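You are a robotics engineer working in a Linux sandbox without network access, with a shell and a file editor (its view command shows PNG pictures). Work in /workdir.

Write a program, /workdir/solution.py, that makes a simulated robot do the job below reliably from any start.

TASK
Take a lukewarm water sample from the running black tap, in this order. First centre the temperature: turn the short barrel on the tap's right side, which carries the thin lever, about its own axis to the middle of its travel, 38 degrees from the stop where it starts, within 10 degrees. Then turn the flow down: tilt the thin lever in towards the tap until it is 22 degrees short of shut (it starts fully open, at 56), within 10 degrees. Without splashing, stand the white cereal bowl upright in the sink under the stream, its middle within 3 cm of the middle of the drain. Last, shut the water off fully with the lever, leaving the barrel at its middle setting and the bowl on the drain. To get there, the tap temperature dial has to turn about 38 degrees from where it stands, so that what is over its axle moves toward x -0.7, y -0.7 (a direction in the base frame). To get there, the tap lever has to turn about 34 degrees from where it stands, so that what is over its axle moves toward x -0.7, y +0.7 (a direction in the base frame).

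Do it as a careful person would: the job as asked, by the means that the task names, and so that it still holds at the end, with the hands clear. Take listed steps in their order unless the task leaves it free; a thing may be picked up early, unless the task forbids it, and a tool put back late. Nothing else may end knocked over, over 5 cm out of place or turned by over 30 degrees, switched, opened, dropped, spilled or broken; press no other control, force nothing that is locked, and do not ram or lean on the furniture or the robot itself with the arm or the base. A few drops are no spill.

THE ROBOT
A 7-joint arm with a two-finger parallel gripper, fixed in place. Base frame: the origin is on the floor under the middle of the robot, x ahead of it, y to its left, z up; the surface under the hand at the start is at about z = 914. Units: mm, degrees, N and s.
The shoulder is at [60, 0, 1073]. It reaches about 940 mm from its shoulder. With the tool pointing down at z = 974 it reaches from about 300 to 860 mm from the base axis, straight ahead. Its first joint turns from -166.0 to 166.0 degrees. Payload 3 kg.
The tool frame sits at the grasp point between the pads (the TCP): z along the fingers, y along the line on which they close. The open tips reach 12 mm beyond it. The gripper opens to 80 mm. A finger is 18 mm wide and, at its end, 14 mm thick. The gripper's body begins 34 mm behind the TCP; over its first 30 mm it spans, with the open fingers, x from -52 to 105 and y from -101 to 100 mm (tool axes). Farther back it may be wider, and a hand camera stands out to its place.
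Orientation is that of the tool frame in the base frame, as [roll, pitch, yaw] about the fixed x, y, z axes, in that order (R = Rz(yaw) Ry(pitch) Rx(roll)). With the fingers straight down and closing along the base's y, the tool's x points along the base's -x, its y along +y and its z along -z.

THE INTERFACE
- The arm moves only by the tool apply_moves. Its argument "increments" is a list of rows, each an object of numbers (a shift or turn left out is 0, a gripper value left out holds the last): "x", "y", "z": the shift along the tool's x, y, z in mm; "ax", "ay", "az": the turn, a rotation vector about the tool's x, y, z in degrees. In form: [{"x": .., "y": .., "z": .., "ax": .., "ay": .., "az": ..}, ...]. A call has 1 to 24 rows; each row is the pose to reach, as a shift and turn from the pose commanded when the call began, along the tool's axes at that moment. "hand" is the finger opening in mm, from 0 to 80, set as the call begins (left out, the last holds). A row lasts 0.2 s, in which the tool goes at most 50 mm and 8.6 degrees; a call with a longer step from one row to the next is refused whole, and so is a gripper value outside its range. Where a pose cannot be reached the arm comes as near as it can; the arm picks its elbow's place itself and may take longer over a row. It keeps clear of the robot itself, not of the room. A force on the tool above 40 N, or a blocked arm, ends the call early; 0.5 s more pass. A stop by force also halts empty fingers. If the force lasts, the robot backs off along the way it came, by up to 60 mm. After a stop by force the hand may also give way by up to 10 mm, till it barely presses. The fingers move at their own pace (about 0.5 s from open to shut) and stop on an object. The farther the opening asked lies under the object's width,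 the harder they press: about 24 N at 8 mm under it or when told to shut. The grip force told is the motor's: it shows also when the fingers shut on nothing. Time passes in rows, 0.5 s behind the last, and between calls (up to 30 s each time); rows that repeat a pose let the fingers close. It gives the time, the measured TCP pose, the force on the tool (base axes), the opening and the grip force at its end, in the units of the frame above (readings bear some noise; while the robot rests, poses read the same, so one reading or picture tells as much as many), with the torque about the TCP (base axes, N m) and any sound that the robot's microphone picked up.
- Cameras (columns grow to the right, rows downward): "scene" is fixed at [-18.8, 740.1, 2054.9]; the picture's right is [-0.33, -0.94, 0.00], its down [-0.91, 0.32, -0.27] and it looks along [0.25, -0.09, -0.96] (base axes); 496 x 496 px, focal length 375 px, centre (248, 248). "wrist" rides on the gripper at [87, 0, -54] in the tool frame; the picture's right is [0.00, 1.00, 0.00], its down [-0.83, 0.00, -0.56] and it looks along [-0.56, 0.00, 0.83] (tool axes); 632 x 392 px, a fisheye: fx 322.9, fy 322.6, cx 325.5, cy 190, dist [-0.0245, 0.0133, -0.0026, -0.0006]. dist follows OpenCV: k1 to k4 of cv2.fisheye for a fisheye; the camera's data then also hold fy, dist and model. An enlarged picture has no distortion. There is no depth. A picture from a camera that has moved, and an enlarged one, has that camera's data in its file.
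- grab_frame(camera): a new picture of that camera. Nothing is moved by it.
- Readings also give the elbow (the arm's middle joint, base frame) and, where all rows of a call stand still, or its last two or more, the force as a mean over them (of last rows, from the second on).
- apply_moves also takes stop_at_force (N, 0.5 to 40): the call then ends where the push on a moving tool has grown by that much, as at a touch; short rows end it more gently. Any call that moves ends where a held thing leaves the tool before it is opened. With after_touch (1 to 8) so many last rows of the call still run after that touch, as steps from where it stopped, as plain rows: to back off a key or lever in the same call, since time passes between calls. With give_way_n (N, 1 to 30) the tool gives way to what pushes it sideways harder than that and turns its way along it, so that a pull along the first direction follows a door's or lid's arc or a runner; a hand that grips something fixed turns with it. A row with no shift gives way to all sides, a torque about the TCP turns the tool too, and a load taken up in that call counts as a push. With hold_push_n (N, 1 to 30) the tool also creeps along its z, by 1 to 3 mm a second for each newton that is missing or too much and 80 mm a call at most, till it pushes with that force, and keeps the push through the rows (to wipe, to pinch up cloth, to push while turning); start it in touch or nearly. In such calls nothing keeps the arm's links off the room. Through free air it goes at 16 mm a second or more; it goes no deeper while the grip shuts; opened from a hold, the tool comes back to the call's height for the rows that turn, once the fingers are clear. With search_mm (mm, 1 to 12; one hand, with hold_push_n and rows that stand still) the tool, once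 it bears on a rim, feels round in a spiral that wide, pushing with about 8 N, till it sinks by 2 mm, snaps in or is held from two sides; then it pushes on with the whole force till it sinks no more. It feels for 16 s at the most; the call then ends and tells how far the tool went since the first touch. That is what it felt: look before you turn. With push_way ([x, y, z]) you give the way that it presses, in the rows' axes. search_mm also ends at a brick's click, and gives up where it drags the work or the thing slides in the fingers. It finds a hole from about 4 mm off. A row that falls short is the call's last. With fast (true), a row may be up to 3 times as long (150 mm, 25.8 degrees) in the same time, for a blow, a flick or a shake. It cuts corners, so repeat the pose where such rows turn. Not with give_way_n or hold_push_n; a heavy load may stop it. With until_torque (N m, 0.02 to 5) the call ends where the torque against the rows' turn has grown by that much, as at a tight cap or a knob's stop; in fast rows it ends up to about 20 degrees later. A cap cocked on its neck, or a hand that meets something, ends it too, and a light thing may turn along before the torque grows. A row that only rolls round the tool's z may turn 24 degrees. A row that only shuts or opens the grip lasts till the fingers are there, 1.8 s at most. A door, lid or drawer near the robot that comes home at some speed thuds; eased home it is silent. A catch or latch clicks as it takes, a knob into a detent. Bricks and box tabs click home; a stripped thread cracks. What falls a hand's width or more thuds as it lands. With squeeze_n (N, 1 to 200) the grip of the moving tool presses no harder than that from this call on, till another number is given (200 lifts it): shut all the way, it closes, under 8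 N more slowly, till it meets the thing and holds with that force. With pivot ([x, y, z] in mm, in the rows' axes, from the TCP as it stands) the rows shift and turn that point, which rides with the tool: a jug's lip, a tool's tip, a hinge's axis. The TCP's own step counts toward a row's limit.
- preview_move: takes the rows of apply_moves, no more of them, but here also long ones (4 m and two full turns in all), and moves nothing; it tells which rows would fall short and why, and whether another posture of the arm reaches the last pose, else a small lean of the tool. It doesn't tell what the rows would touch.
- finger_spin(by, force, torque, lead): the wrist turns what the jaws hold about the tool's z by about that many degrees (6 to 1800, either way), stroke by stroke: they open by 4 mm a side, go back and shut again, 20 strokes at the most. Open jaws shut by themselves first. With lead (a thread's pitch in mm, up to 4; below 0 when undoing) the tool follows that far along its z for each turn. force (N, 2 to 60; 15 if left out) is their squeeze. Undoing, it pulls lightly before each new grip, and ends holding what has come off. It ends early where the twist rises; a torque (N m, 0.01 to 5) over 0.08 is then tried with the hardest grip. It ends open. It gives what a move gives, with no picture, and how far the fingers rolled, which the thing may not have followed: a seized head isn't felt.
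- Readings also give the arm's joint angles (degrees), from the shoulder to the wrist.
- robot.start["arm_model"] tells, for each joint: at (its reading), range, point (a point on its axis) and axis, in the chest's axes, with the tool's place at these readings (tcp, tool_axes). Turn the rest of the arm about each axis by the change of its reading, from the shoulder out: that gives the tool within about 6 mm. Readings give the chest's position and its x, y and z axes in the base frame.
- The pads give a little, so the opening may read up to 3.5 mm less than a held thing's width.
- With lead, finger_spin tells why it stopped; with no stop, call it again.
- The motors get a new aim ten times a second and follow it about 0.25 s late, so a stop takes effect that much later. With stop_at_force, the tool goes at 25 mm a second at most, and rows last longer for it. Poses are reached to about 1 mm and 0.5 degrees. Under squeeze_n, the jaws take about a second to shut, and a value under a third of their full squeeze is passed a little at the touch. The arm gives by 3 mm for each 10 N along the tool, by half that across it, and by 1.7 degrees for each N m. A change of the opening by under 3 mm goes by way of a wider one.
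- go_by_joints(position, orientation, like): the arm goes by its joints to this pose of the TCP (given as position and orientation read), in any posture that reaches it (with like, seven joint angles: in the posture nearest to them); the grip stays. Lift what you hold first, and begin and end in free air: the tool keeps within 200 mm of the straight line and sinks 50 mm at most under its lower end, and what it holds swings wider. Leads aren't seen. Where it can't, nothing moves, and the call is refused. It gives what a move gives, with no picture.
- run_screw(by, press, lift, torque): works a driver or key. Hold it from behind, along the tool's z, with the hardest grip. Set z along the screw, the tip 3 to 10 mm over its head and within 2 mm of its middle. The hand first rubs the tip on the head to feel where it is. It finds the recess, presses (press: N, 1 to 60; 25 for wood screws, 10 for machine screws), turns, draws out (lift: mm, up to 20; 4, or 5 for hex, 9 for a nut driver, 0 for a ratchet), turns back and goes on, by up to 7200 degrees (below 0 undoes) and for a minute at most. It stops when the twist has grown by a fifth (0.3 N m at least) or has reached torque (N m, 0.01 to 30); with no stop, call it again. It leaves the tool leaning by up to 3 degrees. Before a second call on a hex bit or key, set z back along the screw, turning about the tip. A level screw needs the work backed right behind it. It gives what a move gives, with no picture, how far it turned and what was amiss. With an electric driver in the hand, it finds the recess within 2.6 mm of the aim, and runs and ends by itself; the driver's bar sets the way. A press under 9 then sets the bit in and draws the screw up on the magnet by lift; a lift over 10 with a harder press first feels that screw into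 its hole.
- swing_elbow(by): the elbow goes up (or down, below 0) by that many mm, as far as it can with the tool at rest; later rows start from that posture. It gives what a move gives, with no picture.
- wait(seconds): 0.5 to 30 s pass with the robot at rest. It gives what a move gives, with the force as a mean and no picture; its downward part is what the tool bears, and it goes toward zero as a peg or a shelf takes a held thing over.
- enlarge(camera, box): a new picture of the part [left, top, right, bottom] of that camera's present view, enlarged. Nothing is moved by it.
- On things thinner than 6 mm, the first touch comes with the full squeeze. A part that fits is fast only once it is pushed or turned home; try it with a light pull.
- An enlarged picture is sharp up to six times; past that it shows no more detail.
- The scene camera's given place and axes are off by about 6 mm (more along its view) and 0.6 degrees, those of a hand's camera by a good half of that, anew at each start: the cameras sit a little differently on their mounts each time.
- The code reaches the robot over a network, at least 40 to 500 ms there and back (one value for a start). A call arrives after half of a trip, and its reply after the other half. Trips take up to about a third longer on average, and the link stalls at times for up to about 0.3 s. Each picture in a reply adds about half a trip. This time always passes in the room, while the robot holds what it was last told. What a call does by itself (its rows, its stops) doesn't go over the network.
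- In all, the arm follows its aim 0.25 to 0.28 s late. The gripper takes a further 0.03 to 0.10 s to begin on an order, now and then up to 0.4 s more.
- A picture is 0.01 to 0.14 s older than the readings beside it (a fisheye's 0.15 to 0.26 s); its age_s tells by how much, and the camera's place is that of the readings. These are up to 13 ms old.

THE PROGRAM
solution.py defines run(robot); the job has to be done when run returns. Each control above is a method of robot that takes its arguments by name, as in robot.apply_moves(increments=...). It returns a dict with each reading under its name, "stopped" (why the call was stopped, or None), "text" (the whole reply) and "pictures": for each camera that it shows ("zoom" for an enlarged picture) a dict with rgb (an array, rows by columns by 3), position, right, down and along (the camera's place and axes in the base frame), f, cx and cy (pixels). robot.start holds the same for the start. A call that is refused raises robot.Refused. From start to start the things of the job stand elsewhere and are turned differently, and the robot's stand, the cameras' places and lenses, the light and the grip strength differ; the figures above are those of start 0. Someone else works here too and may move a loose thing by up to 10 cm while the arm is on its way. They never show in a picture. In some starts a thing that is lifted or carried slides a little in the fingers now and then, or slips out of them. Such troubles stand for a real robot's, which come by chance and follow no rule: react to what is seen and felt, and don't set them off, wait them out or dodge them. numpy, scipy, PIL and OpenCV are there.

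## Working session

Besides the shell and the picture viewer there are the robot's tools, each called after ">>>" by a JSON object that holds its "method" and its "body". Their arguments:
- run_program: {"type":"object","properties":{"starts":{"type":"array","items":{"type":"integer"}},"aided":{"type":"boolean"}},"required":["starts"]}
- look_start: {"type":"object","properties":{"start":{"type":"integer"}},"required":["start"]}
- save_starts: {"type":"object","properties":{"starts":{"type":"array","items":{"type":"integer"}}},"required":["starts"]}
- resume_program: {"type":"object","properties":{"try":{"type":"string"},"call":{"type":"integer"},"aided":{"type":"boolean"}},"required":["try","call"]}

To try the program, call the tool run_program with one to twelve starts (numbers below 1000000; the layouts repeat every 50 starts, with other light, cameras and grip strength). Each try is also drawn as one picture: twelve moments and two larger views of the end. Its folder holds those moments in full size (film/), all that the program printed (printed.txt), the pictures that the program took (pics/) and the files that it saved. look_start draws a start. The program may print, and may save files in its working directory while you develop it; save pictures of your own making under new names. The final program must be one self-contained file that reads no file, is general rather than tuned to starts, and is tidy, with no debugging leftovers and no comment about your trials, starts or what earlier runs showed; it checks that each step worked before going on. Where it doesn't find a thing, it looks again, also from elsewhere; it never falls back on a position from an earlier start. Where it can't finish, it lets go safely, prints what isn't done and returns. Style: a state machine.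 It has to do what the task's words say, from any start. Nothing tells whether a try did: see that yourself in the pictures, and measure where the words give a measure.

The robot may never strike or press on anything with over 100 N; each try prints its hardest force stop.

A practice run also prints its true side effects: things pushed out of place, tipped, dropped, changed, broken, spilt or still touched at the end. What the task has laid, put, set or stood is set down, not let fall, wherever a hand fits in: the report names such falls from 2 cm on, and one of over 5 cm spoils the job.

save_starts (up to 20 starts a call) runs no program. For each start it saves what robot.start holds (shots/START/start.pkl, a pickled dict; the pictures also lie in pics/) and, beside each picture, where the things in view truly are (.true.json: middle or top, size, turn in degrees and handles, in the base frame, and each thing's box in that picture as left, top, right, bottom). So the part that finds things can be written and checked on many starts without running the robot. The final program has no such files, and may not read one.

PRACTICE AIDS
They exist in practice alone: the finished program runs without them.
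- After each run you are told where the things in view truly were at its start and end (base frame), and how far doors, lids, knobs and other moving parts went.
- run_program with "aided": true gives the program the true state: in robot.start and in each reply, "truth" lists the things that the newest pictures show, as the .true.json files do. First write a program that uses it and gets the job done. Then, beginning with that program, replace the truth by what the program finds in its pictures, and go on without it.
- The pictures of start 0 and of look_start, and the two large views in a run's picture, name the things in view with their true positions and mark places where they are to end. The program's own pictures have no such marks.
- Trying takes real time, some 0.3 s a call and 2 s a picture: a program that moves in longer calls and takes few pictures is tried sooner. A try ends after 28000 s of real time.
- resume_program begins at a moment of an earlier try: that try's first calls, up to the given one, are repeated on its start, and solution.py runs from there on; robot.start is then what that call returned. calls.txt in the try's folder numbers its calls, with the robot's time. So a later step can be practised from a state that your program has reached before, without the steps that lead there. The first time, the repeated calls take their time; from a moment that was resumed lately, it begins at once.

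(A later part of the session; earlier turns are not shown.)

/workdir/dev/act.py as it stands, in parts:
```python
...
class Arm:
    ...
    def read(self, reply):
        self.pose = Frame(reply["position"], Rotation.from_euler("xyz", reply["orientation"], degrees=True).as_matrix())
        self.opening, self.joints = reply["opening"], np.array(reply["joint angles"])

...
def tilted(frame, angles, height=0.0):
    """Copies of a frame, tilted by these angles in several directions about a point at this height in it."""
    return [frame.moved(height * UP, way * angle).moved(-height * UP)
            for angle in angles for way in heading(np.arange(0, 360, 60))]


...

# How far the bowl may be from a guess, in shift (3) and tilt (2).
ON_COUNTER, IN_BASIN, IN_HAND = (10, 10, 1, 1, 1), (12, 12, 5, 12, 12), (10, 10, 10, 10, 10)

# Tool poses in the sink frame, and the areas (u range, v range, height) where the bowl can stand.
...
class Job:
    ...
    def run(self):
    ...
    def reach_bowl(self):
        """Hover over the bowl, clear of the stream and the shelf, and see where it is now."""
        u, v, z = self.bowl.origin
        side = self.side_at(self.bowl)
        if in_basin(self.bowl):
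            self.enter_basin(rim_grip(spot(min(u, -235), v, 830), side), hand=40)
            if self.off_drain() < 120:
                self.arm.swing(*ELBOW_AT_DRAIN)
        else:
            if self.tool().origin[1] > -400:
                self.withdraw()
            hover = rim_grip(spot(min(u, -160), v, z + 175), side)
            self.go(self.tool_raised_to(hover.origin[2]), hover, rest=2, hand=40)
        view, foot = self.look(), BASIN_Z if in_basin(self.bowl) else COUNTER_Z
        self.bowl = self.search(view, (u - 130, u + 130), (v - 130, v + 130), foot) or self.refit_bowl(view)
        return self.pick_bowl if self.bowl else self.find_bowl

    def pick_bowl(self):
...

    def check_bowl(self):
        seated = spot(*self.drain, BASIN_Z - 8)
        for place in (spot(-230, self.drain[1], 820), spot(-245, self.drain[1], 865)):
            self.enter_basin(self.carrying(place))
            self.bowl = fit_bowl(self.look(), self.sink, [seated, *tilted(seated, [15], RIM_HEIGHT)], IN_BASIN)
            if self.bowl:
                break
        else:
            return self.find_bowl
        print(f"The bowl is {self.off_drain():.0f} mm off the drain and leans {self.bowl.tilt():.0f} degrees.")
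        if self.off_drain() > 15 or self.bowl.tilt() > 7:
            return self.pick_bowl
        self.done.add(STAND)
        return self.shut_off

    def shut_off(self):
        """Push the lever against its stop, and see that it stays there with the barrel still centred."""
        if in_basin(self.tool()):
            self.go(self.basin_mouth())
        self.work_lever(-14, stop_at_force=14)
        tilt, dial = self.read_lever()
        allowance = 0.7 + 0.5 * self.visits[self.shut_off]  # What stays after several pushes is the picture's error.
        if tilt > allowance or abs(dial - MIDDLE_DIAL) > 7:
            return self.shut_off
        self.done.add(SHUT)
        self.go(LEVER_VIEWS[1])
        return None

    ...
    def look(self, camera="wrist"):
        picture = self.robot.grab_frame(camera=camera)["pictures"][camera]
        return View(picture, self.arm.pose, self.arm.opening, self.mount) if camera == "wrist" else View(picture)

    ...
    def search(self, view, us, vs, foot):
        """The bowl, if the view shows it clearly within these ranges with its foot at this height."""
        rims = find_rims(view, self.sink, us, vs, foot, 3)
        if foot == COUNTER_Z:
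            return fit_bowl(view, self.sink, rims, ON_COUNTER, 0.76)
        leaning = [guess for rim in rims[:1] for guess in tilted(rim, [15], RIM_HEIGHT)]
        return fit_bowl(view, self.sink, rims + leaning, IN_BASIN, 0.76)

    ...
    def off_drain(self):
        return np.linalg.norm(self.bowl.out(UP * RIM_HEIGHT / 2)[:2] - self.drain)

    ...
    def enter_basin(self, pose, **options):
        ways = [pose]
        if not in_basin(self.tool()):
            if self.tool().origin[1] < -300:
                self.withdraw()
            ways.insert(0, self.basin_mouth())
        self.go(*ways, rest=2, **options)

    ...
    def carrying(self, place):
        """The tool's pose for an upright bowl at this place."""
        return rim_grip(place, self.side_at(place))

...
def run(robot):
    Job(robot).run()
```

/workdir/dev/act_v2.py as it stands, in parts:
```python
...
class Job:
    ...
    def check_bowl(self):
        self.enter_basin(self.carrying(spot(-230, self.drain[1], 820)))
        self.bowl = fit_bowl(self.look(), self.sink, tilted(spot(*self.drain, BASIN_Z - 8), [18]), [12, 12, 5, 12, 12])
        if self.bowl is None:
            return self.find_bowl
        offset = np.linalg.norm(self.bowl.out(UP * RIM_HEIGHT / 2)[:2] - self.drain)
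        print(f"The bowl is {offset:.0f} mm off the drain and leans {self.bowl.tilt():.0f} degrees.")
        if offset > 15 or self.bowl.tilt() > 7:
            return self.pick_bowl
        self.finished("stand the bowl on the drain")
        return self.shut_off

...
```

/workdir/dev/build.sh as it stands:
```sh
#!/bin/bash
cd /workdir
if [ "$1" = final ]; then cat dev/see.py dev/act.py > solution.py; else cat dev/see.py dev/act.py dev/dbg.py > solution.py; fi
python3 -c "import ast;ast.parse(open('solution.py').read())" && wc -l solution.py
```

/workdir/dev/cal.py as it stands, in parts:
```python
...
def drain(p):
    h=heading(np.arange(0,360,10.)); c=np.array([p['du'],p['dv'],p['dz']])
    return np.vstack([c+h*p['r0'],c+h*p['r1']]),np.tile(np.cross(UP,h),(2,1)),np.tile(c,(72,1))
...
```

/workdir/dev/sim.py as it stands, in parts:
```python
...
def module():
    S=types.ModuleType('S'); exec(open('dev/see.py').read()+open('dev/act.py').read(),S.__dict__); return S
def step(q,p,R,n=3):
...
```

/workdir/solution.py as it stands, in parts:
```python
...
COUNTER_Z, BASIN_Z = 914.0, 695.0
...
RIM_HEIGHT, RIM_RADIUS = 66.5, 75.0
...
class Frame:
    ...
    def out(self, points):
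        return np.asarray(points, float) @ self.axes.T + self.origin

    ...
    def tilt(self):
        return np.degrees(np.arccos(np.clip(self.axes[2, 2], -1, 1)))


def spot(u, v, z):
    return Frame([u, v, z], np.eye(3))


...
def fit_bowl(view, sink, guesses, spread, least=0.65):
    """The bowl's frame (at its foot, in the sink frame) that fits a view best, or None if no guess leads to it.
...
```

```bash
cd /workdir; for s in 7 27; do echo == $s; sed -n '/Step: set_bowl/,$p' runs/028_start$s/log.txt | sed -E 's/ T \[[^]]*\]//; s/q \[[^]]*\]//; s/stopped in row ([0-9]+): the force on the tool changed.*/TOUCH/' | cut -c1-170 | head -42; done; grep -h "^The bowl\|find_drain (" runs/028_start{7,9,27,31,34}/log.txt;  echo; grep -h "find_drain (" runs/02*/log.txt | sed -E 's/.*array\(\[//' | awk -F'[],)]+' '{printf "%s,%s,%s; ",$1,$2,$3}'
```

```text
== 7
Step: set_bowl
    mv t107.2 2 {} [-233.1    1.7  756.8] F [-0.   0.1 -4.4] op 11.2   
    mv t109.0 9 {'stop_at_force': 6} [-233.6    1.7  745.5] F [ 0.1  0.  -2.9] op 11.1  TOUCH
    mv t109.8 1 {} [-237.3   -0.7  754.8] F [-0.4  0.1 -4.7] op 11.2   
    mv t111.5 9 {'stop_at_force': 7} [-236.8    0.1  745.7] F [ 0.3  0.2 -3.4] op 11.2  TOUCH
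    mv t112.3 1 {} [-227.2    0.5  754.5] F [-0.5 -0.2 -5.7] op 11.2   
    mv t114.1 9 {'stop_at_force': 8} [-225.5    1.2  744.4] F [ 0.8  0.1 -2.1] op 11.2  TOUCH
    mv t114.9 1 {} [-232.6    4.6  753.1] F [-1.   0.8 -6.2] op 11.2   
    mv t116.6 8 {'stop_at_force': 9} [-233.5    5.2  744.9] F [-0.6 -0.4 -2.1] op 11.2  TOUCH
    mv t117.5 1 {} [-231.4   -4.9  753.1] F [-0.4 -0.2 -8.4] op 11.2   
    mv t119.2 8 {'stop_at_force': 10} [-230.6   -3.8  744. ] F [ 1.5  0.1 -2.7] op 11.2  TOUCH
    mv t120.0 1 {} [-231.9   -0.1  752.7] F [-0.1  0.9 -7. ] op 11.2   
    mv t122.0 8 {'stop_at_force': 11} [-231.6    0.9  740.6] F [ 0.5  1.7 -1.5] op 11.3  TOUCH
    mv t123.4 3 {'hand': 36} [-231.5   -0.2  739.3] F [-0.2 -0.1 -0.2] op 36.8   
    mv t124.5 2 {} [-243.6    8.6  786.5] F [-0.3 -0.4 -0.5] op 36.8   
Step: check_bowl
    mv t126.1 5 {} [-298.3   -6.5  871.1] F [0.2 0.1 0.1] op 36.8   
    pic 16 wrist TRUE [20.7, 37.9] (array([-154.9,   -6.6,  720.7]), 17) True
       fit_bowl ((array([-155.2,   -7.2,  724.7]), 'foot', array([-145. ,   -7. ,  692.2]), 'lean', array([-17.1,  -0.4])), [0.56, 0.94])
The bowl is 14 mm off the drain and leans 17 degrees.
Step: pick_bowl
    mv t128.0 5 {'hand': 40} [-246.3   19.2  771.4] F [-0.2 -0.7  0.2] op 40.3   
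    pic 17 wrist TRUE [20.7, 37.9] (array([-154.9,   -6.6,  720.7]), 17) True
       fit_bowl ((array([-154.7,   -7.8,  724.8]), 'foot', array([-145.1,   -7.3,  692.2]), 'lean', array([-16.3,  -0.8])), [0.83])
    mv t129.1 1 {} [-239.4   15.6  759.4] F [ 0.2  1.4 -0.8] op 40.3   
    mv t131.3 6 {'stop_at_force': 8} [-223.8    7.8  722.3] F [ 0.  -0.1 -0.1] op 40.3   
    mv t132.9 4 {'hand': 0, 'squeeze_n': 200} [-224.     8.1  722.2] F [-0.1  0.7 -0.9] op 10.2   
Step: set_bowl
    mv t134.1 2 {} [-229.7   -1.7  755.3] F [-0.1 -0.4 -2.6] op 9.8   
    mv t135.7 9 {'stop_at_force': 6} [-230.5   -2.1  747.4] F [ 1.1 -1.2 -3.6] op 9.8  TOUCH
    mv t136.7 1 {} [-236.1   -1.9  756.1] F [ 0.4  0.2 -3.5] op 9.8   
    mv t138.2 8 {'stop_at_force': 7} [-236.3   -1.8  748.3] F [-0.7  0.3 -3.7] op 9.8  TOUCH
    mv t139.0 1 {} [-225.5   -1.9  755.6] F [-0.   1.2 -4.9] op 9.8   
    mv t140.7 9 {'stop_at_force': 8} [-225.4   -2.6  747.6] F [ 0.3 -0.9 -2.1] op 9.9  TOUCH
    mv t141.7 1 {} [-231.     2.5  755. ] F [-0.5 -0.1 -5.6] op 9.9   
    mv t143.5 9 {'stop_at_force': 9} [-231.5    4.7  745.5] F [ 0.6  0.5 -2.2] op 9.9  TOUCH
    mv t145.1 1 {} [-229.1   -7.3  756. ] F [-0.7 -0.5 -5.7] op 9.9   
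    mv t146.9 9 {'stop_at_force': 10} [-229.6   -8.   746.3] F [-0.2 -0.6 -3.3] op 9.9  TOUCH
    mv t147.7 1 {} [-231.1   -2.1  754.7] F [ 0.7  0.3 -7.6] op 9.9   
    mv t149.5 8 {'stop_at_force': 11} [-231.5   -1.2  744.8] F [ 0.  -1.  -3.1] op 9.9  TOUCH
    mv t151.7 3 {'hand': 36} [-231.3   -2.7  743.1] F [0.6 0.9 0. ] op 35.9   
    mv t152.7 2 {} [-244.2    7.2  790.5] F [ 0.  -0.2 -0.8] op 35.9   
== 27
Step: set_bowl
    mv t121.1 2 {} [-228.5   20.4  754.9] F [ 0.7 -0.3 -9.3] op 12.4   
    mv t122.3 8 {'stop_at_force': 6} [-228.5   19.9  754.5] F [ 0.1 -0.3 -6. ] op 12.3  TOUCH
    mv t123.9 1 {} [-234.7   17.2  756.5] F [ 0.1 -0.3 -9.9] op 12.3   
    mv t125.0 9 {'stop_at_force': 7} [-234.2   16.6  755.2] F [ 0.3 -0.8 -8.7] op 12.3  TOUCH
    mv t125.8 1 {} [-224.3   19.1  755.3] F [-0.4 -0.1 -8.6] op 12.3   
    mv t127.3 9 {'stop_at_force': 8} [-226.4   22.6  750.1] F [-2.9 -0.2 -6.8] op 12.0  TOUCH
    mv t128.2 1 {} [-228.2   21.6  756.1] F [ 0.6 -0.7 -9.8] op 12.4   
    mv t130.1 9 {'stop_at_force': 9} [-229.2   21.6  743.8] F [-0.5 -2.1 -6.4] op 10.7  TOUCH
    mv t130.9 1 {} [-230.9   15.1  754.8] F [ 0.1  2.1 -9.8] op 11.9   
    mv t132.3 8 {'stop_at_force': 10} [-228.5   15.3  753.5] F [-0.1  1.4 -8.3] op 11.9  TOUCH
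    mv t133.1 1 {} [-229.2   17.   756.1] F [-0.1  0.5 -8.8] op 11.9   
    mv t134.7 9 {'stop_at_force': 11} [-230.1   18.   752. ] F [ 0.5  1.8 -8.7] op 11.4  TOUCH
    mv t136.8 3 {'hand': 36} [-230.5   16.7  752. ] F [0.6 0.7 0.4] op 35.3   
    mv t138.0 2 {} [-241.7   27.   797.9] F [ 0.3  0.7 -0.5] op 35.3   
Step: check_bowl
    mv t139.7 5 {} [-295.9    9.6  871.8] F [ 0.2 -0.1  0.5] op 35.3   
    pic 16 wrist TRUE [25.1, 39.6] (array([-172.4,   -4.9,  722.4]), 16) True
       fit_bowl ((array([-162.7,   -4.4,  721.2]), 'foot', array([-163.7,   -3.7,  687.2]), 'lean', array([ 1.6, -1.1])), [0.66, 0.54, 0.53, 0.57, 0.59, 0.56, 0.59, 0.54]
The bowl is 1 mm off the drain and leans 2 degrees.
Step: shut_off
    mv t141.9 4 {} [-318.2  -96.9  972.2] F [ 0.2  0.4 -0.4] op 35.3   
    mv t144.7 11 {'hand': 80} [-198.  -141.  1050.7] F [-0.8  0.5  0.8] op 79.4   
    joints t146.2 [-200.2 -139.6 1049.5] like [-61, 15, 39, 120, -28, 16, 22]  
    mv t149.6 13 {'hand': 30} [ -59.9 -106.  1051.7] F [ 0.4 -0.3 -1.5] op 29.4   
    mv t152.2 5 {'stop_at_force': 8} [ -33.7  -86.5 1014.2] F [ 0.4  0.1 -0.2] op 29.4   
    mv t154.8 4 {'hand': 0, 'squeeze_n': 6} [ -33.6  -86.8 1014.5] F [1.1 0.1 0.5] op 11.8   
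    mv t156.3 4 {'hand': 0, 'squeeze_n': 24} [ -33.2  -86.6 1015.2] F [2.3 0.1 2.4] op 11.2   
    mv t159.5 12 {'stop_at_force': 14} [ -34.5  -66.7 1019.8] F [ 2.8 -2.3  1.5] op 11.1  TOUCH
    mv t161.1 5 {} [ -34.6  -66.7 1019.8] F [ 3.9 -9.2  0. ] op 11.1   
    mv t163.4 3 {'hand': 30} [ -34.6  -66.7 1019.7] F [-0.1 -0.3  0.4] op 29.9   
    mv t164.8 3 {} [-108.5  -99.3 1109.3] F [-0.2  1.1  0.4] op 29.9   
    mv t168.0 13 {'hand': 80} [-198.3 -141.9 1049.9] F [-0.3  0.3 -0.3] op 80.2   
    pic 17 wrist TRUE [0.0, 38.5] (array([-172.4,   -4.9,  722.4]), 16) True
       fit_lever (array([-0.1, 38.1]), [1.0, 1.0, 1.0])
The lever is at -0.1 and the barrel at 38.1 degrees.
    mv t169.9 3 {} [-259.1 -208.8 1070.7] F [-0.5  0.8  0.1] op 80.2   
Done.
       find_drain (array([-164. ,   -6.2]), 0.031)
The bowl is 14 mm off the drain and leans 17 degrees.
The bowl is 5 mm off the drain and leans 12 degrees.
The bowl is 9 mm off the drain and leans 23 degrees.
       find_drain (array([-164.2,   -5. ]), 0.045)
The bowl is 3 mm off the drain and leans 11 degrees.
The bowl is 2 mm off the drain and leans 17 degrees.
The bowl is 2 mm off the drain and leans 16 degrees.
       find_drain (array([-162.2,   -5. ]), 0.042)
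The bowl is 1 mm off the drain and leans 2 degrees.
       find_drain (array([-163. ,   -6.8]), 0.031)
The bowl is 7 mm off the drain and leans 13 degrees.
The bowl is 3 mm off the drain and leans 3 degrees.
       find_drain (array([-162.8,   -5.2]), 0.04)
The bowl is 6 mm off the drain and leans 6 degrees.

-164.2,   -6.5, 0.036; -164. ,   -6.2, 0.03; -164.5,   -8.5, 0.031; -163. ,   -4.2, 0.044; -163.8,   -4.8, 0.043; -164.2,   -5.8, 0.041; -164.5,   -5.5, 0.062; -163.5,   -4.8, 0.041; -166. ,   -6.8, 0.052; -163.5,   -5.8, 0.036; -165. ,   -4.5, 0.033; -163.5,   -5.5, 0.042; -164.2,   -6.5, 0.035; -162.2,   -6.8, 0.026; -163.2,   -5. , 0.037; -162.5,   -5.2, 0.035; -164.5,   -5. , 0.045; -164. ,   -3.5, 0.058; -162.5,   -6. , 0.034; -162.2,   -5. , 0.027; -164. ,   -5.5, 0.052; -164.,   -5., 0.058; -163. ,   -6.2, 0.035; -163. ,   -5.8, 0.03; -164.5,   -4.5, 0.051; -164.5,   -3.2, 0.038; -164.5,   -5.2, 0.034; -164.2,   -4.8, 0.046; -162.5,   -4.8, 0.036; -164.5,   -4.5, 0.043; -163.8,   -4.8, 0.058; -163.5,   -4.2, 0.042; -164.2,   -3.2, 0.042; -164.8,   -5. , 0.032; -163.2,   -7.2, 0.036; -163.8,   -7.8, 0.03; -164.5,   -5. , 0.053; -164.8,   -5. , 0.056; -163.,   -4., 0.034; -164.2,   -4. , 0.057; -163.8,   -3.8, 0.045; -164.8,   -4.2, 0.053; -162.8,   -8.2, 0.037; -164. ,   -4.2, 0.051; -164.5,   -4.5, 0.053; -164.8,   -5.8, 0.051; -164.,   -5., 0.049; -163.8,   -5.2, 0.036; -164.,   -4., 0.037; -163.8,   -5.2, 0.048; -163.5,   -5.8, 0.04; -163.5,   -5. , 0.036; -164.2,   -4.5, 0.034; -162.2,   -5. , 0.042; -163. ,   -6.8, 0.031; -162.8,   -5.2, 0.04; -164. ,   -6.2, 0.031; -164.2,   -5. , 0.045; 
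```

```bash
cd /workdir; cat dev/t29.py; python3 dev/t29.py 028_start27:16 028_start31:16 028_start7:16 028_start34:16; python3 - <<'E'
import re,glob
num=lambda s:[float(x) for x in re.findall(r'-?\d+\.?\d*',s)]
for f in sorted(glob.glob('runs/0*/log.txt')):
    if f[5:8] in('025','028'): continue
    L=open(f).read().replace('array(','').split('\n'); st='';n=0;out=None
    for l in L:
        if l.startswith('Step'): st=l[6:].strip()
        if st=='set_bowl' and 'stop_at_force' in l: n+=1; z=num(l.split('} [')[1])[2]
        if st=='check_bowl' and 'TRUE' in l: out=num(l.split('TRUE')[1])[5]; break
    if out is not None: print(f'{f[5:8]}/{f[14:-8]}:{n},{z:.0f},{out:.0f}',end='  ')
E
```

```text
import sys,pickle,cv2,numpy as np
ims=[pickle.load(open(f'runs/{a.split(":")[0]}/w{int(a.split(":")[1]):02d}.pkl','rb'))['rgb'] for a in sys.argv[1:]]
ims=[cv2.resize(i,(632,392)) if i.shape[0]!=392 else i for i in ims]
while len(ims)%2: ims.append(ims[0]*0)
cv2.imwrite('dev/a.jpg',np.vstack([np.hstack(ims[k:k+2]) for k in range(0,len(ims),2)])[...,::-1])
020/56:1,739,2  020/59:1,738,1  020/62:1,742,3  020/65:1,736,1  020/66:1,737,1  020/67:1,736,1  020/69:1,736,1  020/70:1,734,2  020/75:1,735,2  020/83:1,743,2  020/84:1,740,2  020/85:1,739,2  021/104:1,743,2  021/108:1,736,1  021/113:1,736,2  021/116:1,738,3  021/119:1,737,0  021/121:1,735,0  021/122:1,742,3  021/123:1,740,1  021/124:1,736,0  021/125:1,735,3  021/126:1,737,1  021/128:1,737,3  023/33:1,738,1  026/10:1,738,4  026/12:1,735,0  026/155:1,736,2  026/159:1,736,1  026/166:1,738,2  026/169:1,736,1  026/31:6,756,13  026/33:1,736,1  027/169:1,735,1  027/206:1,745,1  027/207:1,736,3  027/210:1,737,3  027/214:1,735,2  027/227:1,741,3  027/231:1,739,1  027/233:1,738,3  
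```

View /workdir/dev/a.jpg

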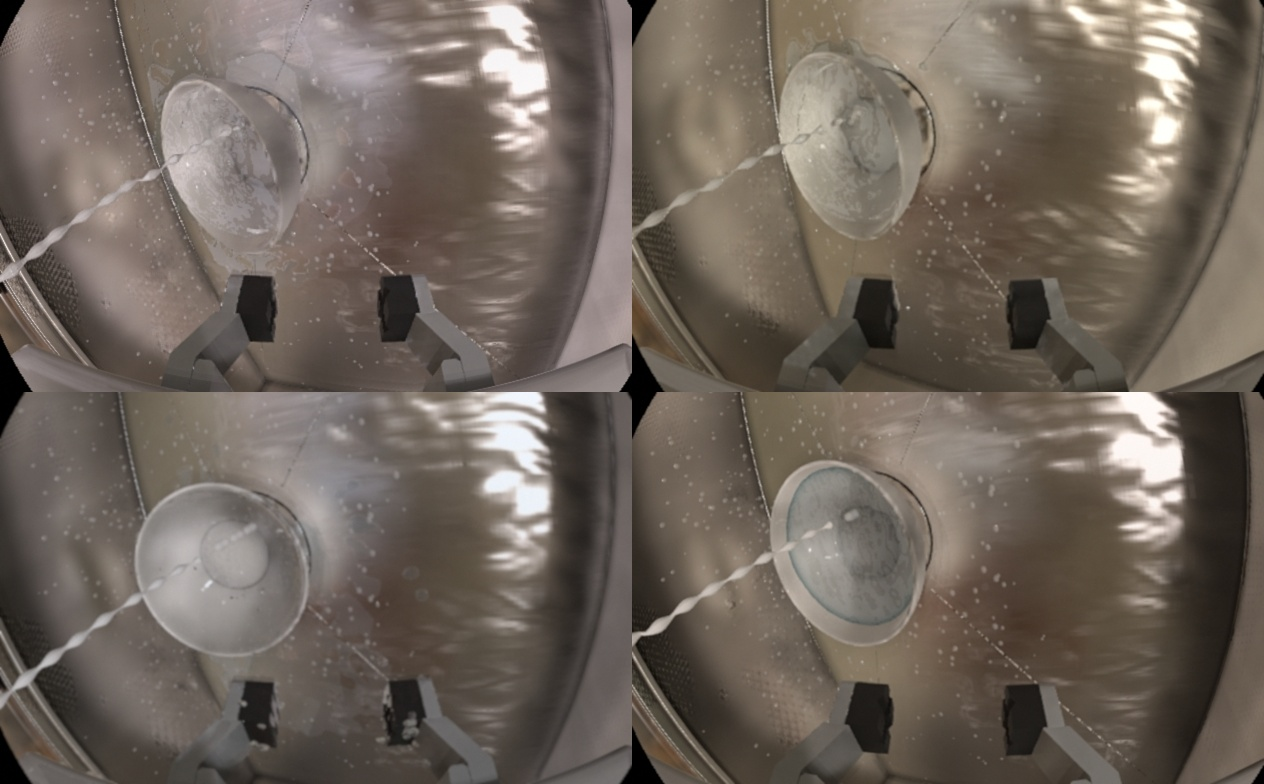

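```bash
cd /workdir; python3 - <<'E'
s=open('dev/act.py').read()
def rep(a,b,n=1):
    global s
    assert s.count(a)>=1,a
    s=s.replace(a,b,n)
i=s.index("    def check_bowl(self):"); j=s.index("    def shut_off(self):")
s=s[:i]+'''    def check_bowl(self):
        """Look at the bowl on the drain, if need be from a second place."""
        seated = spot(*self.drain, BASIN_Z - 8)
        guesses = [seated, *tilted(seated, [15], RIM_HEIGHT)]
        for place in (spot(-230, self.drain[1], 820), spot(-245, self.drain[1] - 30, 845)):
            self.enter_basin(self.carrying(place))
            self.bowl = fit_bowl(self.look(), self.sink, guesses, IN_BASIN, SURE)
            if self.bowl:
                return self.judge_bowl
        return self.find_bowl

    def judge_bowl(self):
        """Leave the bowl alone if it stands upright on the drain."""
        print(f"The bowl is {self.off_drain():.0f} mm off the drain and leans {self.bowl.tilt():.0f} degrees.")
        if self.off_drain() > 15 or self.bowl.tilt() > 7:
            return self.pick_bowl
        self.done.add(STAND)
        return self.shut_off

'''+s[j:]
rep('''        return self.pick_bowl if self.bowl else self.find_bowl
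''','''        if self.bowl is None:
            return self.find_bowl
        return self.judge_bowl if self.off_drain() < 35 else self.pick_bowl
''')
rep("ON_COUNTER, 0.76)","ON_COUNTER, SURE)"); rep("IN_BASIN, 0.76)","IN_BASIN, SURE)")
rep('''# How far the bowl may be from a guess, in shift (3) and tilt (2).
ON_COUNTER, IN_BASIN, IN_HAND = (10, 10, 1, 1, 1), (12, 12, 5, 12, 12), (10, 10, 10, 10, 10)
''','''# How far the bowl may be from a guess, in shift (3) and tilt (2), and the share of its outline that leaves no doubt.
ON_COUNTER, IN_BASIN, IN_HAND = (10, 10, 1, 1, 1), (12, 12, 5, 12, 12), (10, 10, 10, 10, 10)
SURE = 0.76
''')
open('dev/act.py','w').write(s)
E
cat > dev/t35.py <<'E'
import sys; sys.path.insert(0,'dev')
import sim, numpy as np
from multiprocessing import Pool
def one(i):
    S=sim.module(); n=[0]
    def hook(r,a):
        if a==('Step:','check_bowl'):
            def fb(*x):
                n[0]+=1; return r.bowl if n[0]>1 else None
            S.fit_bowl=fb
    r=sim.run(i,S,hook=hook); o={}
    for st,q,c,p in r.log:
        if st in('check_bowl','shut_off'):
            for k,v in c.items():
                if v<25 and v<o.get((st[:3],k),(99,))[0]: o[st[:3],k]=(int(v),*p.round().astype(int).tolist())
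    return i,r.out[-1],o
if __name__=='__main__':
    with Pool(2) as p:
        for l in p.map(one,[0,7,10,18,27,31]): print(*l)
E
python3 dev/t35.py; dev/build.sh final; awk 'length>120{print FNR": "length}' solution.py; python3 -m pyflakes solution.py 2>&1 | head
```

```text
0 Done. {('che', 'stream'): (10, -263, 14, 813), ('shu', 'body'): (22, -36, -59, 1020), ('shu', 'neck'): (24, -71, -79, 1064)}
7 Done. {('che', 'stream'): (9, -261, 16, 814), ('shu', 'body'): (22, -36, -59, 1020), ('shu', 'neck'): (24, -83, -86, 1079)}
10 Done. {('che', 'stream'): (10, -257, 31, 812), ('shu', 'body'): (23, -36, -60, 1020), ('shu', 'neck'): (23, -83, -86, 1079)}
18 Done. {('che', 'stream'): (11, -265, 1, 813), ('shu', 'body'): (22, -36, -59, 1020), ('shu', 'neck'): (24, -71, -79, 1064)}
27 Done. {('che', 'stream'): (9, -260, 20, 813), ('shu', 'body'): (22, -36, -59, 1020), ('shu', 'neck'): (24, -83, -86, 1079)}
31 Done. {('che', 'stream'): (10, -265, 3, 813), ('shu', 'body'): (22, -36, -59, 1020), ('shu', 'neck'): (24, -71, -79, 1064)}
990 solution.py
python3.13: No module named pyflakes
```

```bash
cd /workdir; sed -n '/^class Trouble/,/^# The task/p' solution.py; sed -n '/    def shut_off/,$p' solution.py; python3 - <<'E'
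import ast,re
s=open('solution.py').read(); t=ast.parse(s)
names=[n.name for n in ast.walk(t) if isinstance(n,(ast.FunctionDef,ast.ClassDef))]+[x.id for n in t.body if isinstance(n,ast.Assign) for tg in n.targets for x in ast.walk(tg) if isinstance(x,ast.Name)]
print('unused:',[n for n in names if len(re.findall(r'\b'+n+r'\b',s))<2])
E
```

```text
class Trouble(Exception):
    """A step went otherwise than planned; the text says how."""


class Arm:
    """Moves the tool along straight lines.  `aim` is the pose last commanded and `pose` the one measured."""

    def __init__(self, robot):
        self.robot = robot
        self.read(robot.start)
        self.aim, self.stops = self.pose, 0

    def read(self, reply):
        self.pose = Frame(reply["position"], Rotation.from_euler("xyz", reply["orientation"], degrees=True).as_matrix())
        self.opening, self.joints = reply["opening"], np.array(reply["joint angles"])

    def go(self, *poses, step=40, rest=0, **options):
        """Go through the poses and rest for some rows.  Returns whether a touch that was asked for ended it."""
        rows = [self.aim]
        for pose in poses:
            start = rows[-1]
            shift, rotation = start.gap(pose)
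            count = int(max(np.linalg.norm(shift) / step, np.linalg.norm(rotation) / 7)) + 1
            rows += [start.moved(shift * k / count, rotation * k / count) for k in range(1, count + 1)]
        rows = rows[1:] + rows[-1:] * rest
        for first in range(0, len(rows), 24):
            part = rows[first:first + 24]
            increments = [dict(zip(("x", "y", "z", "ax", "ay", "az"), np.concatenate(self.aim.gap(row)).tolist()))
                          for row in part]
            if self.check(self.robot.apply_moves(increments=increments, **options), part[-1]):
                return True
        return False

    def check(self, reply, aim):
        """Take in the reply to a move.  Returns whether a touch that was asked for ended it."""
        self.read(reply)
        miss, twist = map(np.linalg.norm, self.pose.gap(aim))
        self.aim = self.pose if reply["stopped"] or miss > 2.5 or twist > 1.5 else aim
        touched = "as much as was asked" in (reply["stopped"] or "")
        if not touched and (reply["stopped"] or miss > 15 or twist > 8):
            self.stops += 1
            raise Trouble(reply["stopped"] or "the arm fell short of its aim")
        return touched

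    def tool_at(self, joints):
        """The tool's pose in the chest's axes at these joint angles."""
        model, frame = self.robot.start["arm_model"], spot(0, 0, 0)
        for point, axis, angle in zip(model["point"], model["axis"], joints - model["at"]):
            rotation = turn(unit(axis) * angle)
            frame = frame @ Frame(point - rotation @ point, rotation)
        return frame @ Frame(model["tcp"], np.transpose(model["tool_axes"]))

    def swing(self, joint, low, high):
        """Swing the elbow round the resting tool, in small stages, until a joint's angle is about in this range."""
        def misses(joints):
            return np.r_[10 * np.concatenate(tool.gap(self.tool_at(joints))), joints[joint] - goal]

        for _ in range(8):
            tool, aim, goal = self.tool_at(self.joints), self.aim, np.clip(self.joints[joint], low, high)
            if abs(self.joints[joint] - goal) < 8:
                break
            like = least_squares(misses, self.joints, bounds=(self.joints - 24, self.joints + 24), max_nfev=60).x
            if abs(like[joint] - self.joints[joint]) < 2 or abs(like[1]) > max(65, abs(self.joints[1])):
                break  # The swing would gain nothing, or bring the elbow too low.
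            orientation = Rotation.from_matrix(aim.axes).as_euler("xyz", degrees=True)
            self.check(self.robot.go_by_joints(position=aim.origin.tolist(), orientation=orientation.tolist(),
                                               like=like.tolist()), aim)

    def close(self, squeeze):
        self.go(rest=4, hand=0, squeeze_n=squeeze)

    def release(self, opening, distance):
        """Open the fingers, then draw them back along their length."""
        self.go(rest=3, hand=opening)
        self.go(self.aim.moved(-distance * UP))


def pointing(place, azimuth, dip):
    """A tool pose with the hand camera on its lower side."""
    return Frame(place, axes_from(heading(azimuth, dip), -UP))


def limited(vector, most):
    return vector * min(1.0, most / max(np.linalg.norm(vector), 1e-9))


def levelling(axis):
    """The rotation vector that turns an axis upright."""
    return unit(np.cross(axis, UP)) * np.degrees(np.arccos(np.clip(axis[2], -1, 1)))


def lever_grip(tilt, dial):
    """The tool's pose for holding the lever near its end, so that it can tilt between the pads."""
    way = heading(30, 48)
    across = unit(np.cross(way, lever_frame(OPEN_TILT, dial).axes[:, 2]))
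    x = np.cross(across, way)
    return Frame(lever_frame(tilt, dial).out(49 * UP), axes_from(way, -x * np.sign(x[1])))


def rim_grip(bowl, side):
    """The tool's pose for holding the bowl's rim at the azimuth `side`; it follows a tilted bowl only partly."""
    tilt = -levelling(bowl.axes[:, 2])
    lean = limited(np.minimum(tilt, [90, 0, 0]), MOST_LEAN)  # A lean toward the wall would cost too much reach.
    place = bowl.origin + turn(tilt) @ turn(UP * side) @ RIM_GRIP.origin
    return Frame(place, turn(lean) @ turn(UP * side) @ RIM_GRIP.axes)


def tilted(frame, angles, height=0.0):
    """Copies of a frame, tilted by these angles in several directions about a point at this height in it."""
    return [frame.moved(height * UP, way * angle).moved(-height * UP)
            for angle in angles for way in heading(np.arange(0, 360, 60))]


# The task's settings, and how far lever and barrel lag behind the hand that leads them, as arm and pads give.
    def shut_off(self):
        """Push the lever against its stop, and see that it stays there with the barrel still centred."""
        if in_basin(self.tool()):
            self.go(self.basin_mouth())
        self.work_lever(-14, stop_at_force=14)
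        tilt, dial = self.read_lever()
        allowance = 0.7 + 0.5 * self.visits[self.shut_off]  # What stays after several pushes is the picture's error.
        if tilt > allowance or abs(dial - MIDDLE_DIAL) > 7:
            return self.shut_off
        self.done.add(SHUT)
        self.go(LEVER_VIEWS[1])
        return None

    def give_up(self):
        """Set down what is held and get clear.  Where the bowl is what failed, don't leave the water running."""
        self.arm.stops = 0
        if self.holds_bowl():
            self.put_down()
        if self.sink:
            self.withdraw()
        return self.shut_off if LOWER in self.done and not self.visits[self.shut_off] else None

    def recover(self, state):
        """Get clear after trouble in a state, and choose where to go on."""
        if state in (self.find_sink, self.measure_tap):
            self.sink = None
            return self.find_sink
        try:
            if self.holds_bowl() and state != self.give_up:
                self.go(self.tool_raised_to(self.tool().origin[2] + 15), step=10)
                return self.carry_bowl
            self.let_go()
        except (Trouble, self.robot.Refused) as trouble:
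            print("Trouble:", trouble)
        if state in (self.reach_bowl, self.pick_bowl, self.carry_bowl, self.set_bowl):
            return self.find_bowl
        return None if state == self.give_up else state

    # Looking

    def look(self, camera="wrist"):
        picture = self.robot.grab_frame(camera=camera)["pictures"][camera]
        return View(picture, self.arm.pose, self.arm.opening, self.mount) if camera == "wrist" else View(picture)

    def refit_tap(self, views, sink):
        sink, mount, share = fit_tap(views, sink, self.lever, self.mount)
        if share < 0.55:
            raise Trouble("the views of the tap disagree")
        self.sink, self.mount = sink, mount

    def read_lever(self):
        for pose in LEVER_VIEWS:
            self.go(pose, rest=2, hand=80)
            lever, share = fit_lever(self.look(), self.sink)
            if share > 0.7:
                print(f"The lever is at {lever[0]:.1f} and the barrel at {lever[1]:.1f} degrees.")
                self.lever = lever
                return lever
        raise Trouble("the lever can't be made out")

    def search(self, view, us, vs, foot):
        """The bowl, if the view shows it clearly within these ranges with its foot at this height."""
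        rims = find_rims(view, self.sink, us, vs, foot, 3)
        if foot == COUNTER_Z:
            return fit_bowl(view, self.sink, rims, ON_COUNTER, SURE)
        leaning = [guess for rim in rims[:1] for guess in tilted(rim, [15], RIM_HEIGHT)]
        return fit_bowl(view, self.sink, rims + leaning, IN_BASIN, SURE)

    def refit_bowl(self, view):
        """The bowl, if it is still about where it was."""
        return fit_bowl(view, self.sink, [self.bowl], IN_BASIN if in_basin(self.bowl) else ON_COUNTER)

    def off_drain(self):
        return np.linalg.norm(self.bowl.out(UP * RIM_HEIGHT / 2)[:2] - self.drain)

    def grips_well(self):
        return 5 < self.arm.opening < 22

    def holds_bowl(self):
        return self.held is not None and self.arm.opening > 1.5

    def check_hold(self):
        """Make sure that the bowl is still in the hand, and see how it sits there now."""
        if not self.holds_bowl():
            raise Trouble("the bowl has left the fingers")
        tool = self.tool()
        leaning = tool, *tilted(tool, [10, 22])
        guesses = [frame.moved(slide * UP) @ self.held for frame in leaning for slide in (0, 16)]
        bowl = fit_bowl(self.look(), self.sink, guesses, IN_HAND)
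        if bowl:
            self.held = tool.inverse() @ bowl

    # Moving

    def go(self, *poses, **options):
        return self.arm.go(*(self.sink @ pose for pose in poses), **options)

    def tool(self):
        return self.sink.inverse() @ self.arm.pose

    def tool_raised_to(self, height):
        aim = self.sink.inverse() @ self.arm.aim
        return Frame([*aim.origin[:2], height], aim.axes)

    def basin_mouth(self):
        return self.carrying(spot(-255, -120, 920))

    def enter_basin(self, pose, **options):
        ways = [pose]
        if not in_basin(self.tool()):
            if self.tool().origin[1] < -300:
                self.withdraw()
            ways.insert(0, self.basin_mouth())
        self.go(*ways, rest=2, **options)

    def withdraw(self):
        """Bring the empty hand up out of the basin or off the counter, to where all ways meet."""
        tool = self.tool()
        if in_basin(tool):
            self.arm.swing(*ELBOW_TO_FOLD)
            self.go(self.basin_mouth(), HUB)
        else:
            self.go(self.tool_raised_to(max(tool.origin[2], 1140 if tool.origin[1] < -400 else 0)), HUB)

    def put_down(self):
        self.go(self.tool_raised_to(BASIN_Z), step=4, stop_at_force=4)
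        self.let_go()

    def let_go(self):
        self.held = None
        self.arm.release(max(36, min(self.arm.opening, 80)), 50)

    def face_tap(self):
        self.go(LEVER_VIEWS[0], rest=2, hand=80)
        self.arm.swing(*ELBOW_AT_TAP)

    def work_lever(self, tilt, **options):
        """Grip the lever, lead it along its arc to this tilt and the barrel's middle, and let go."""
        self.face_tap()
        start = self.lever * (self.lever > [0, 12])  # Close to its stop, the barrel's turn can't be told from zero.
        grip = lever_grip(*start)
        self.go(grip.moved(-120 * UP), grip.moved(-45 * UP), hand=30)
        if self.go(grip, step=10, stop_at_force=8):
            raise Trouble("a finger met the tap")
        self.arm.close(6)  # Slowly at first, since the lever may stand at a stop.
        self.arm.close(24)
        if not self.grips_well():
            raise Trouble("the fingers missed the lever")
        arc = np.linspace(start, (tilt, MIDDLE_DIAL + DIAL_LAG), 13)[1:]
        if self.go(*(lever_grip(*angles) for angles in arc), **options):
            self.go(spot(0, 4.5, 0) @ self.tool(), step=2, rest=2)  # The hand gives way after a touch: press it home.
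        self.arm.release(30, 120)

    def side_at(self, bowl):
        """Where on the rim to hold a bowl at this place: at the front, as far as the arm has room to fold."""
        axis = self.sink.into(FIRST_AXIS)
        u, v, z = bowl.origin
        if v > -380:
            side = np.clip(132 + np.degrees(np.arctan2(v - axis[1], u - axis[0])), 156, 180)
            clear_of_front = np.interp(u + max(z - BASIN_Z, 0), (-340, -300, -180, -170), (80, 92, 155, 180))
            clear_of_end = np.interp(v, (-310, -240), (135, 180))
            return min(side, clear_of_front, clear_of_end)
        for side in range(180, 0, -5):
            wrist = rim_grip(spot(*bowl.origin), side).out(-210 * UP)
            if np.linalg.norm((wrist - axis)[:2]) > 350:
                break
        return side

    def carrying(self, place):
        """The tool's pose for an upright bowl at this place."""
        return rim_grip(place, self.side_at(place))

    def holding(self, u, v, z):
        """The tool's pose that puts the foot of the bowl, as it sits in the hand, at this place."""
        place = spot(u, v, z)
        axes = self.carrying(place).axes
        axes = turn(limited(levelling(axes @ self.held.axes[:, 2]), MOST_LEAN)) @ axes
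        return Frame(place.origin - axes @ self.held.origin, axes)


def in_basin(frame):
    return frame.origin[2] < COUNTER_Z - 10


def run(robot):
    Job(robot).run()
unused: ['__matmul__']
```

>>> {"method": "run_program", "body": {"starts": [305,318]}}

```text
start 305: the program ran to its end; ended at 136 s after 71 calls; force stops 0; side effects: none; picture: runs/029_start305/film.png
truly, at the start (base frame, mm): tap temperature dial middle [755.0, 585.0, 975.0], turned to 0.0 degrees (shut 0.0, open 75.0); tap lever middle [755.0, 555.0, 1003.0], turned to 56.0 degrees (shut 0.0, open 56.0); cereal bowl middle [312.0, 32.0, 948.0], turned -1.0 degrees; sink top [490.0, 650.0, 695.0], turned -90.0 degrees
truly, at the end (base frame, mm): tap temperature dial middle [755.0, 585.0, 975.0], turned to 36.8 degrees (shut 0.0, open 75.0); tap lever middle [729.0, 583.0, 1009.0], turned to -0.0 degrees (shut 0.0, open 56.0); cereal bowl middle [592.0, 648.0, 719.0], turned 108.0 degrees; sink top [490.0, 650.0, 695.0], turned -90.0 degrees; sprayer trigger middle [731.0, 331.0, 1032.0], slid to -0.0 (shut 0.0, open 5.0); side sprayer middle [768.0, 339.0, 999.0], turned -90.0 degrees; hand-written notice middle [830.0, 628.0, 1157.0], turned -90.0 degrees; dish soap bottle middle [757.0, 118.0, 992.0], turned -90.0 degrees
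truly, parts that move: tap temperature dial turns from 0 (shut) to 75 (open) degrees: 0 at the start, 0 to 41.2 on the way, 36.8 at the end; tap lever turns from 0 (shut) to 56 (open) degrees: 56 at the start, -0 to 56 on the way, -0 at the end; sprayer trigger slides from 0 (shut) to 5 (open) mm: -0 at the start, -0 to -0 on the way, -0 at the end; soap pump slides from 0 (shut) to 14 (open) mm: -0 at the start, -0 to -0 on the way, -0 at the end; sash window slides from 0 (shut) to 380 (open) mm: -0 at the start, -0 to -0 on the way, -0 at the end
Step: find_sink
Step: measure_tap
Step: centre_dial
The lever is at 55.6 and the barrel at 5.7 degrees.
Step: centre_dial
The lever is at 56.1 and the barrel at 38.7 degrees.
Step: lower_flow
The lever is at 56.1 and the barrel at 38.8 degrees.
Step: lower_flow
The lever is at 20.2 and the barrel at 38.1 degrees.
Step: find_drain
Step: find_bowl
Step: reach_bowl
Step: pick_bowl
Step: carry_bowl
Step: set_bowl
Step: check_bowl
Step: judge_bowl
The bowl is 1 mm off the drain and leans 2 degrees.
Step: shut_off
The lever is at -0.0 and the barrel at 36.6 degrees.
Done.

start 318: the program ran to its end; ended at 135 s after 71 calls; force stops 0; side effects: none; picture: runs/029_start318/film.png
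truly, at the start (base frame, mm): tap temperature dial middle [705.0, 585.0, 975.0], turned to 0.0 degrees (shut 0.0, open 75.0); tap lever middle [705.0, 555.0, 1003.0], turned to 56.0 degrees (shut 0.0, open 56.0); cereal bowl middle [502.0, 24.0, 948.0], turned 83.0 degrees; sink top [440.0, 650.0, 695.0], turned -90.0 degrees; flip lid middle [648.0, 13.0, 1085.0], turned to 112.0 degrees (shut 0.0, open 125.0); sprayer trigger middle [681.0, 331.0, 1032.0], slid to -0.0 (shut 0.0, open 5.0); arrow card middle [685.0, 62.0, 1402.0], turned 180.0 degrees; dish soap bottle middle [632.0, 13.0, 992.0], turned -90.0 degrees; side sprayer middle [717.0, 339.0, 999.0], turned -90.0 degrees; vase middle [729.0, 137.0, 1442.0], turned -94.0 degrees
truly, at the end (base frame, mm): tap temperature dial middle [705.0, 585.0, 975.0], turned to 37.8 degrees (shut 0.0, open 75.0); tap lever middle [679.0, 583.0, 1009.0], turned to -0.0 degrees (shut 0.0, open 56.0); cereal bowl middle [542.0, 647.0, 719.0], turned 109.0 degrees; sink top [440.0, 650.0, 695.0], turned -90.0 degrees; sprayer trigger middle [681.0, 331.0, 1032.0], slid to -0.0 (shut 0.0, open 5.0); side sprayer middle [717.0, 339.0, 999.0], turned -90.0 degrees; hand-written notice middle [780.0, 629.0, 1157.0], turned -90.0 degrees
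truly, parts that move: tap temperature dial turns from 0 (shut) to 75 (open) degrees: 0 at the start, 0 to 39.2 on the way, 37.8 at the end; tap lever turns from 0 (shut) to 56 (open) degrees: 56 at the start, -0 to 56 on the way, -0 at the end; flip lid turns from 0 (shut) to 125 (open) degrees: 112 at the start, 112 to 112 on the way, 112 at the end; sprayer trigger slides from 0 (shut) to 5 (open) mm: -0 at the start, -0 to -0 on the way, -0 at the end; soap pump slides from 0 (shut) to 14 (open) mm: -0 at the start, -0 to -0 on the way, -0 at the end; sash window slides from 0 (shut) to 380 (open) mm: -0 at the start, -0 to -0 on the way, -0 at the end
Step: find_sink
Step: measure_tap
Step: centre_dial
The lever is at 55.5 and the barrel at 2.4 degrees.
Step: centre_dial
The lever is at 55.9 and the barrel at 38.3 degrees.
Step: lower_flow
The lever is at 55.8 and the barrel at 38.6 degrees.
Step: lower_flow
The lever is at 21.3 and the barrel at 37.5 degrees.
Step: find_drain
Step: find_bowl
Step: reach_bowl
Step: pick_bowl
Step: carry_bowl
Step: set_bowl
Step: check_bowl
Step: judge_bowl
The bowl is 1 mm off the drain and leans 3 degrees.
Step: shut_off
The lever is at -0.1 and the barrel at 37.2 degrees.
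Done.
```

View /workdir/runs/029_start318/film.png

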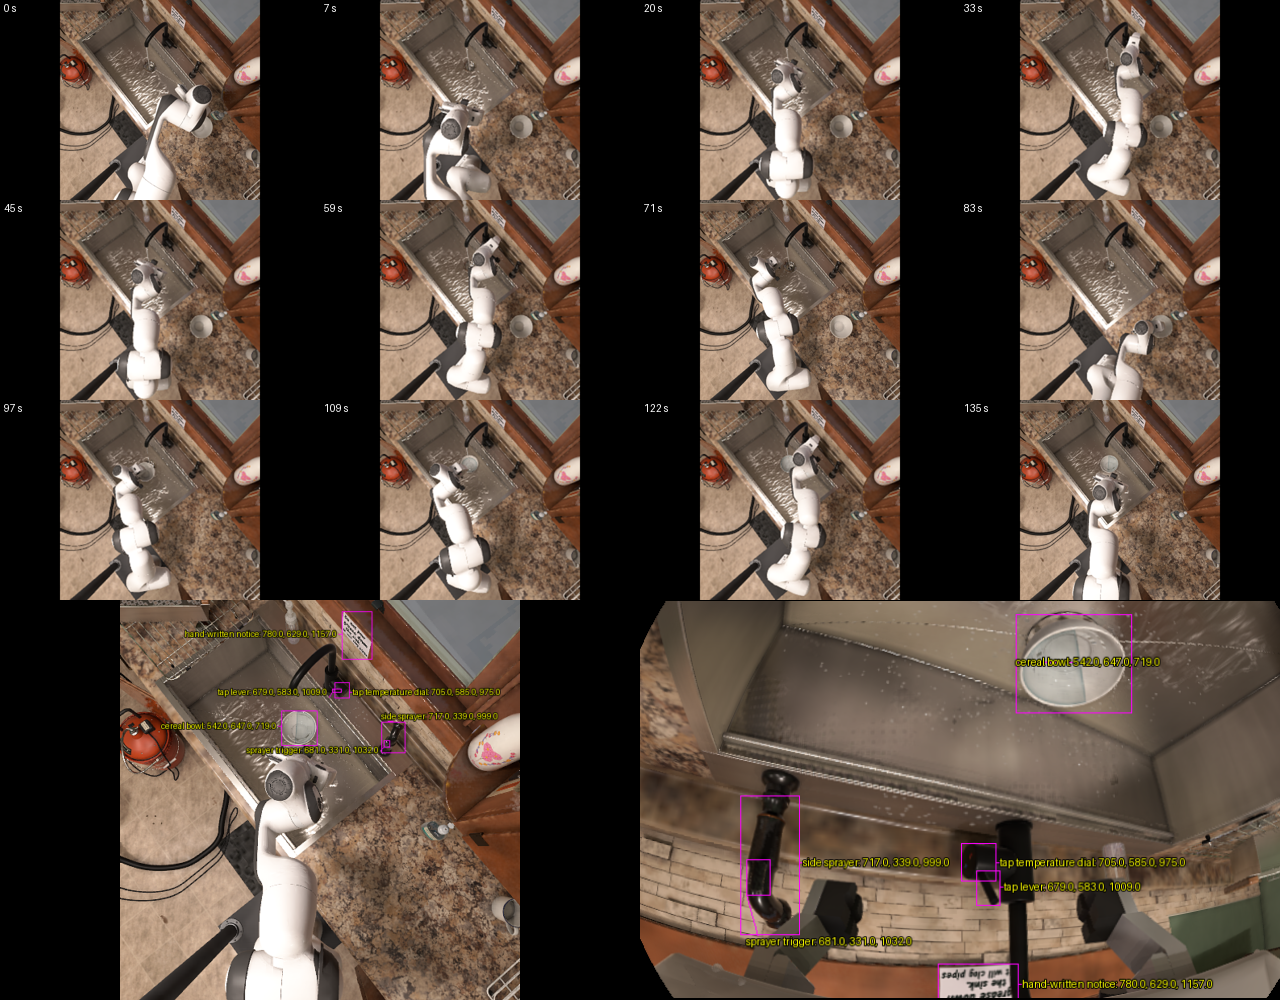

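```bash
cd /workdir; cp solution.py dev/final_v1.py; ls runs/029_start318 runs/029_start318/film; cat runs/029_start318/calls.txt | sed -n 48,71p
```

```text
runs/029_start318:
calls.txt
film
film.png
pics
printed.txt
solution.py

runs/029_start318/film:
00_0s.png
01_7s.png
02_20s.png
03_33s.png
04_45s.png
05_59s.png
06_71s.png
07_83s.png
08_97s.png
09_109s.png
10_122s.png
11_135s.png
48 94.7 s apply_moves
49 94.8 s grab_frame
50 96.9 s apply_moves
51 98.4 s go_by_joints
52 100.6 s apply_moves
53 101.5 s apply_moves
54 103.7 s apply_moves
55 105.0 s apply_moves
56 106.1 s apply_moves
57 107.7 s apply_moves
58 107.8 s grab_frame
59 109.5 s apply_moves
60 112.6 s apply_moves
61 116.0 s apply_moves
62 118.3 s apply_moves
63 120.9 s apply_moves
64 122.2 s apply_moves
65 125.2 s apply_moves
66 126.7 s apply_moves
67 128.5 s apply_moves
68 130.0 s apply_moves
69 133.2 s apply_moves
70 133.2 s grab_frame
71 134.9 s apply_moves
```

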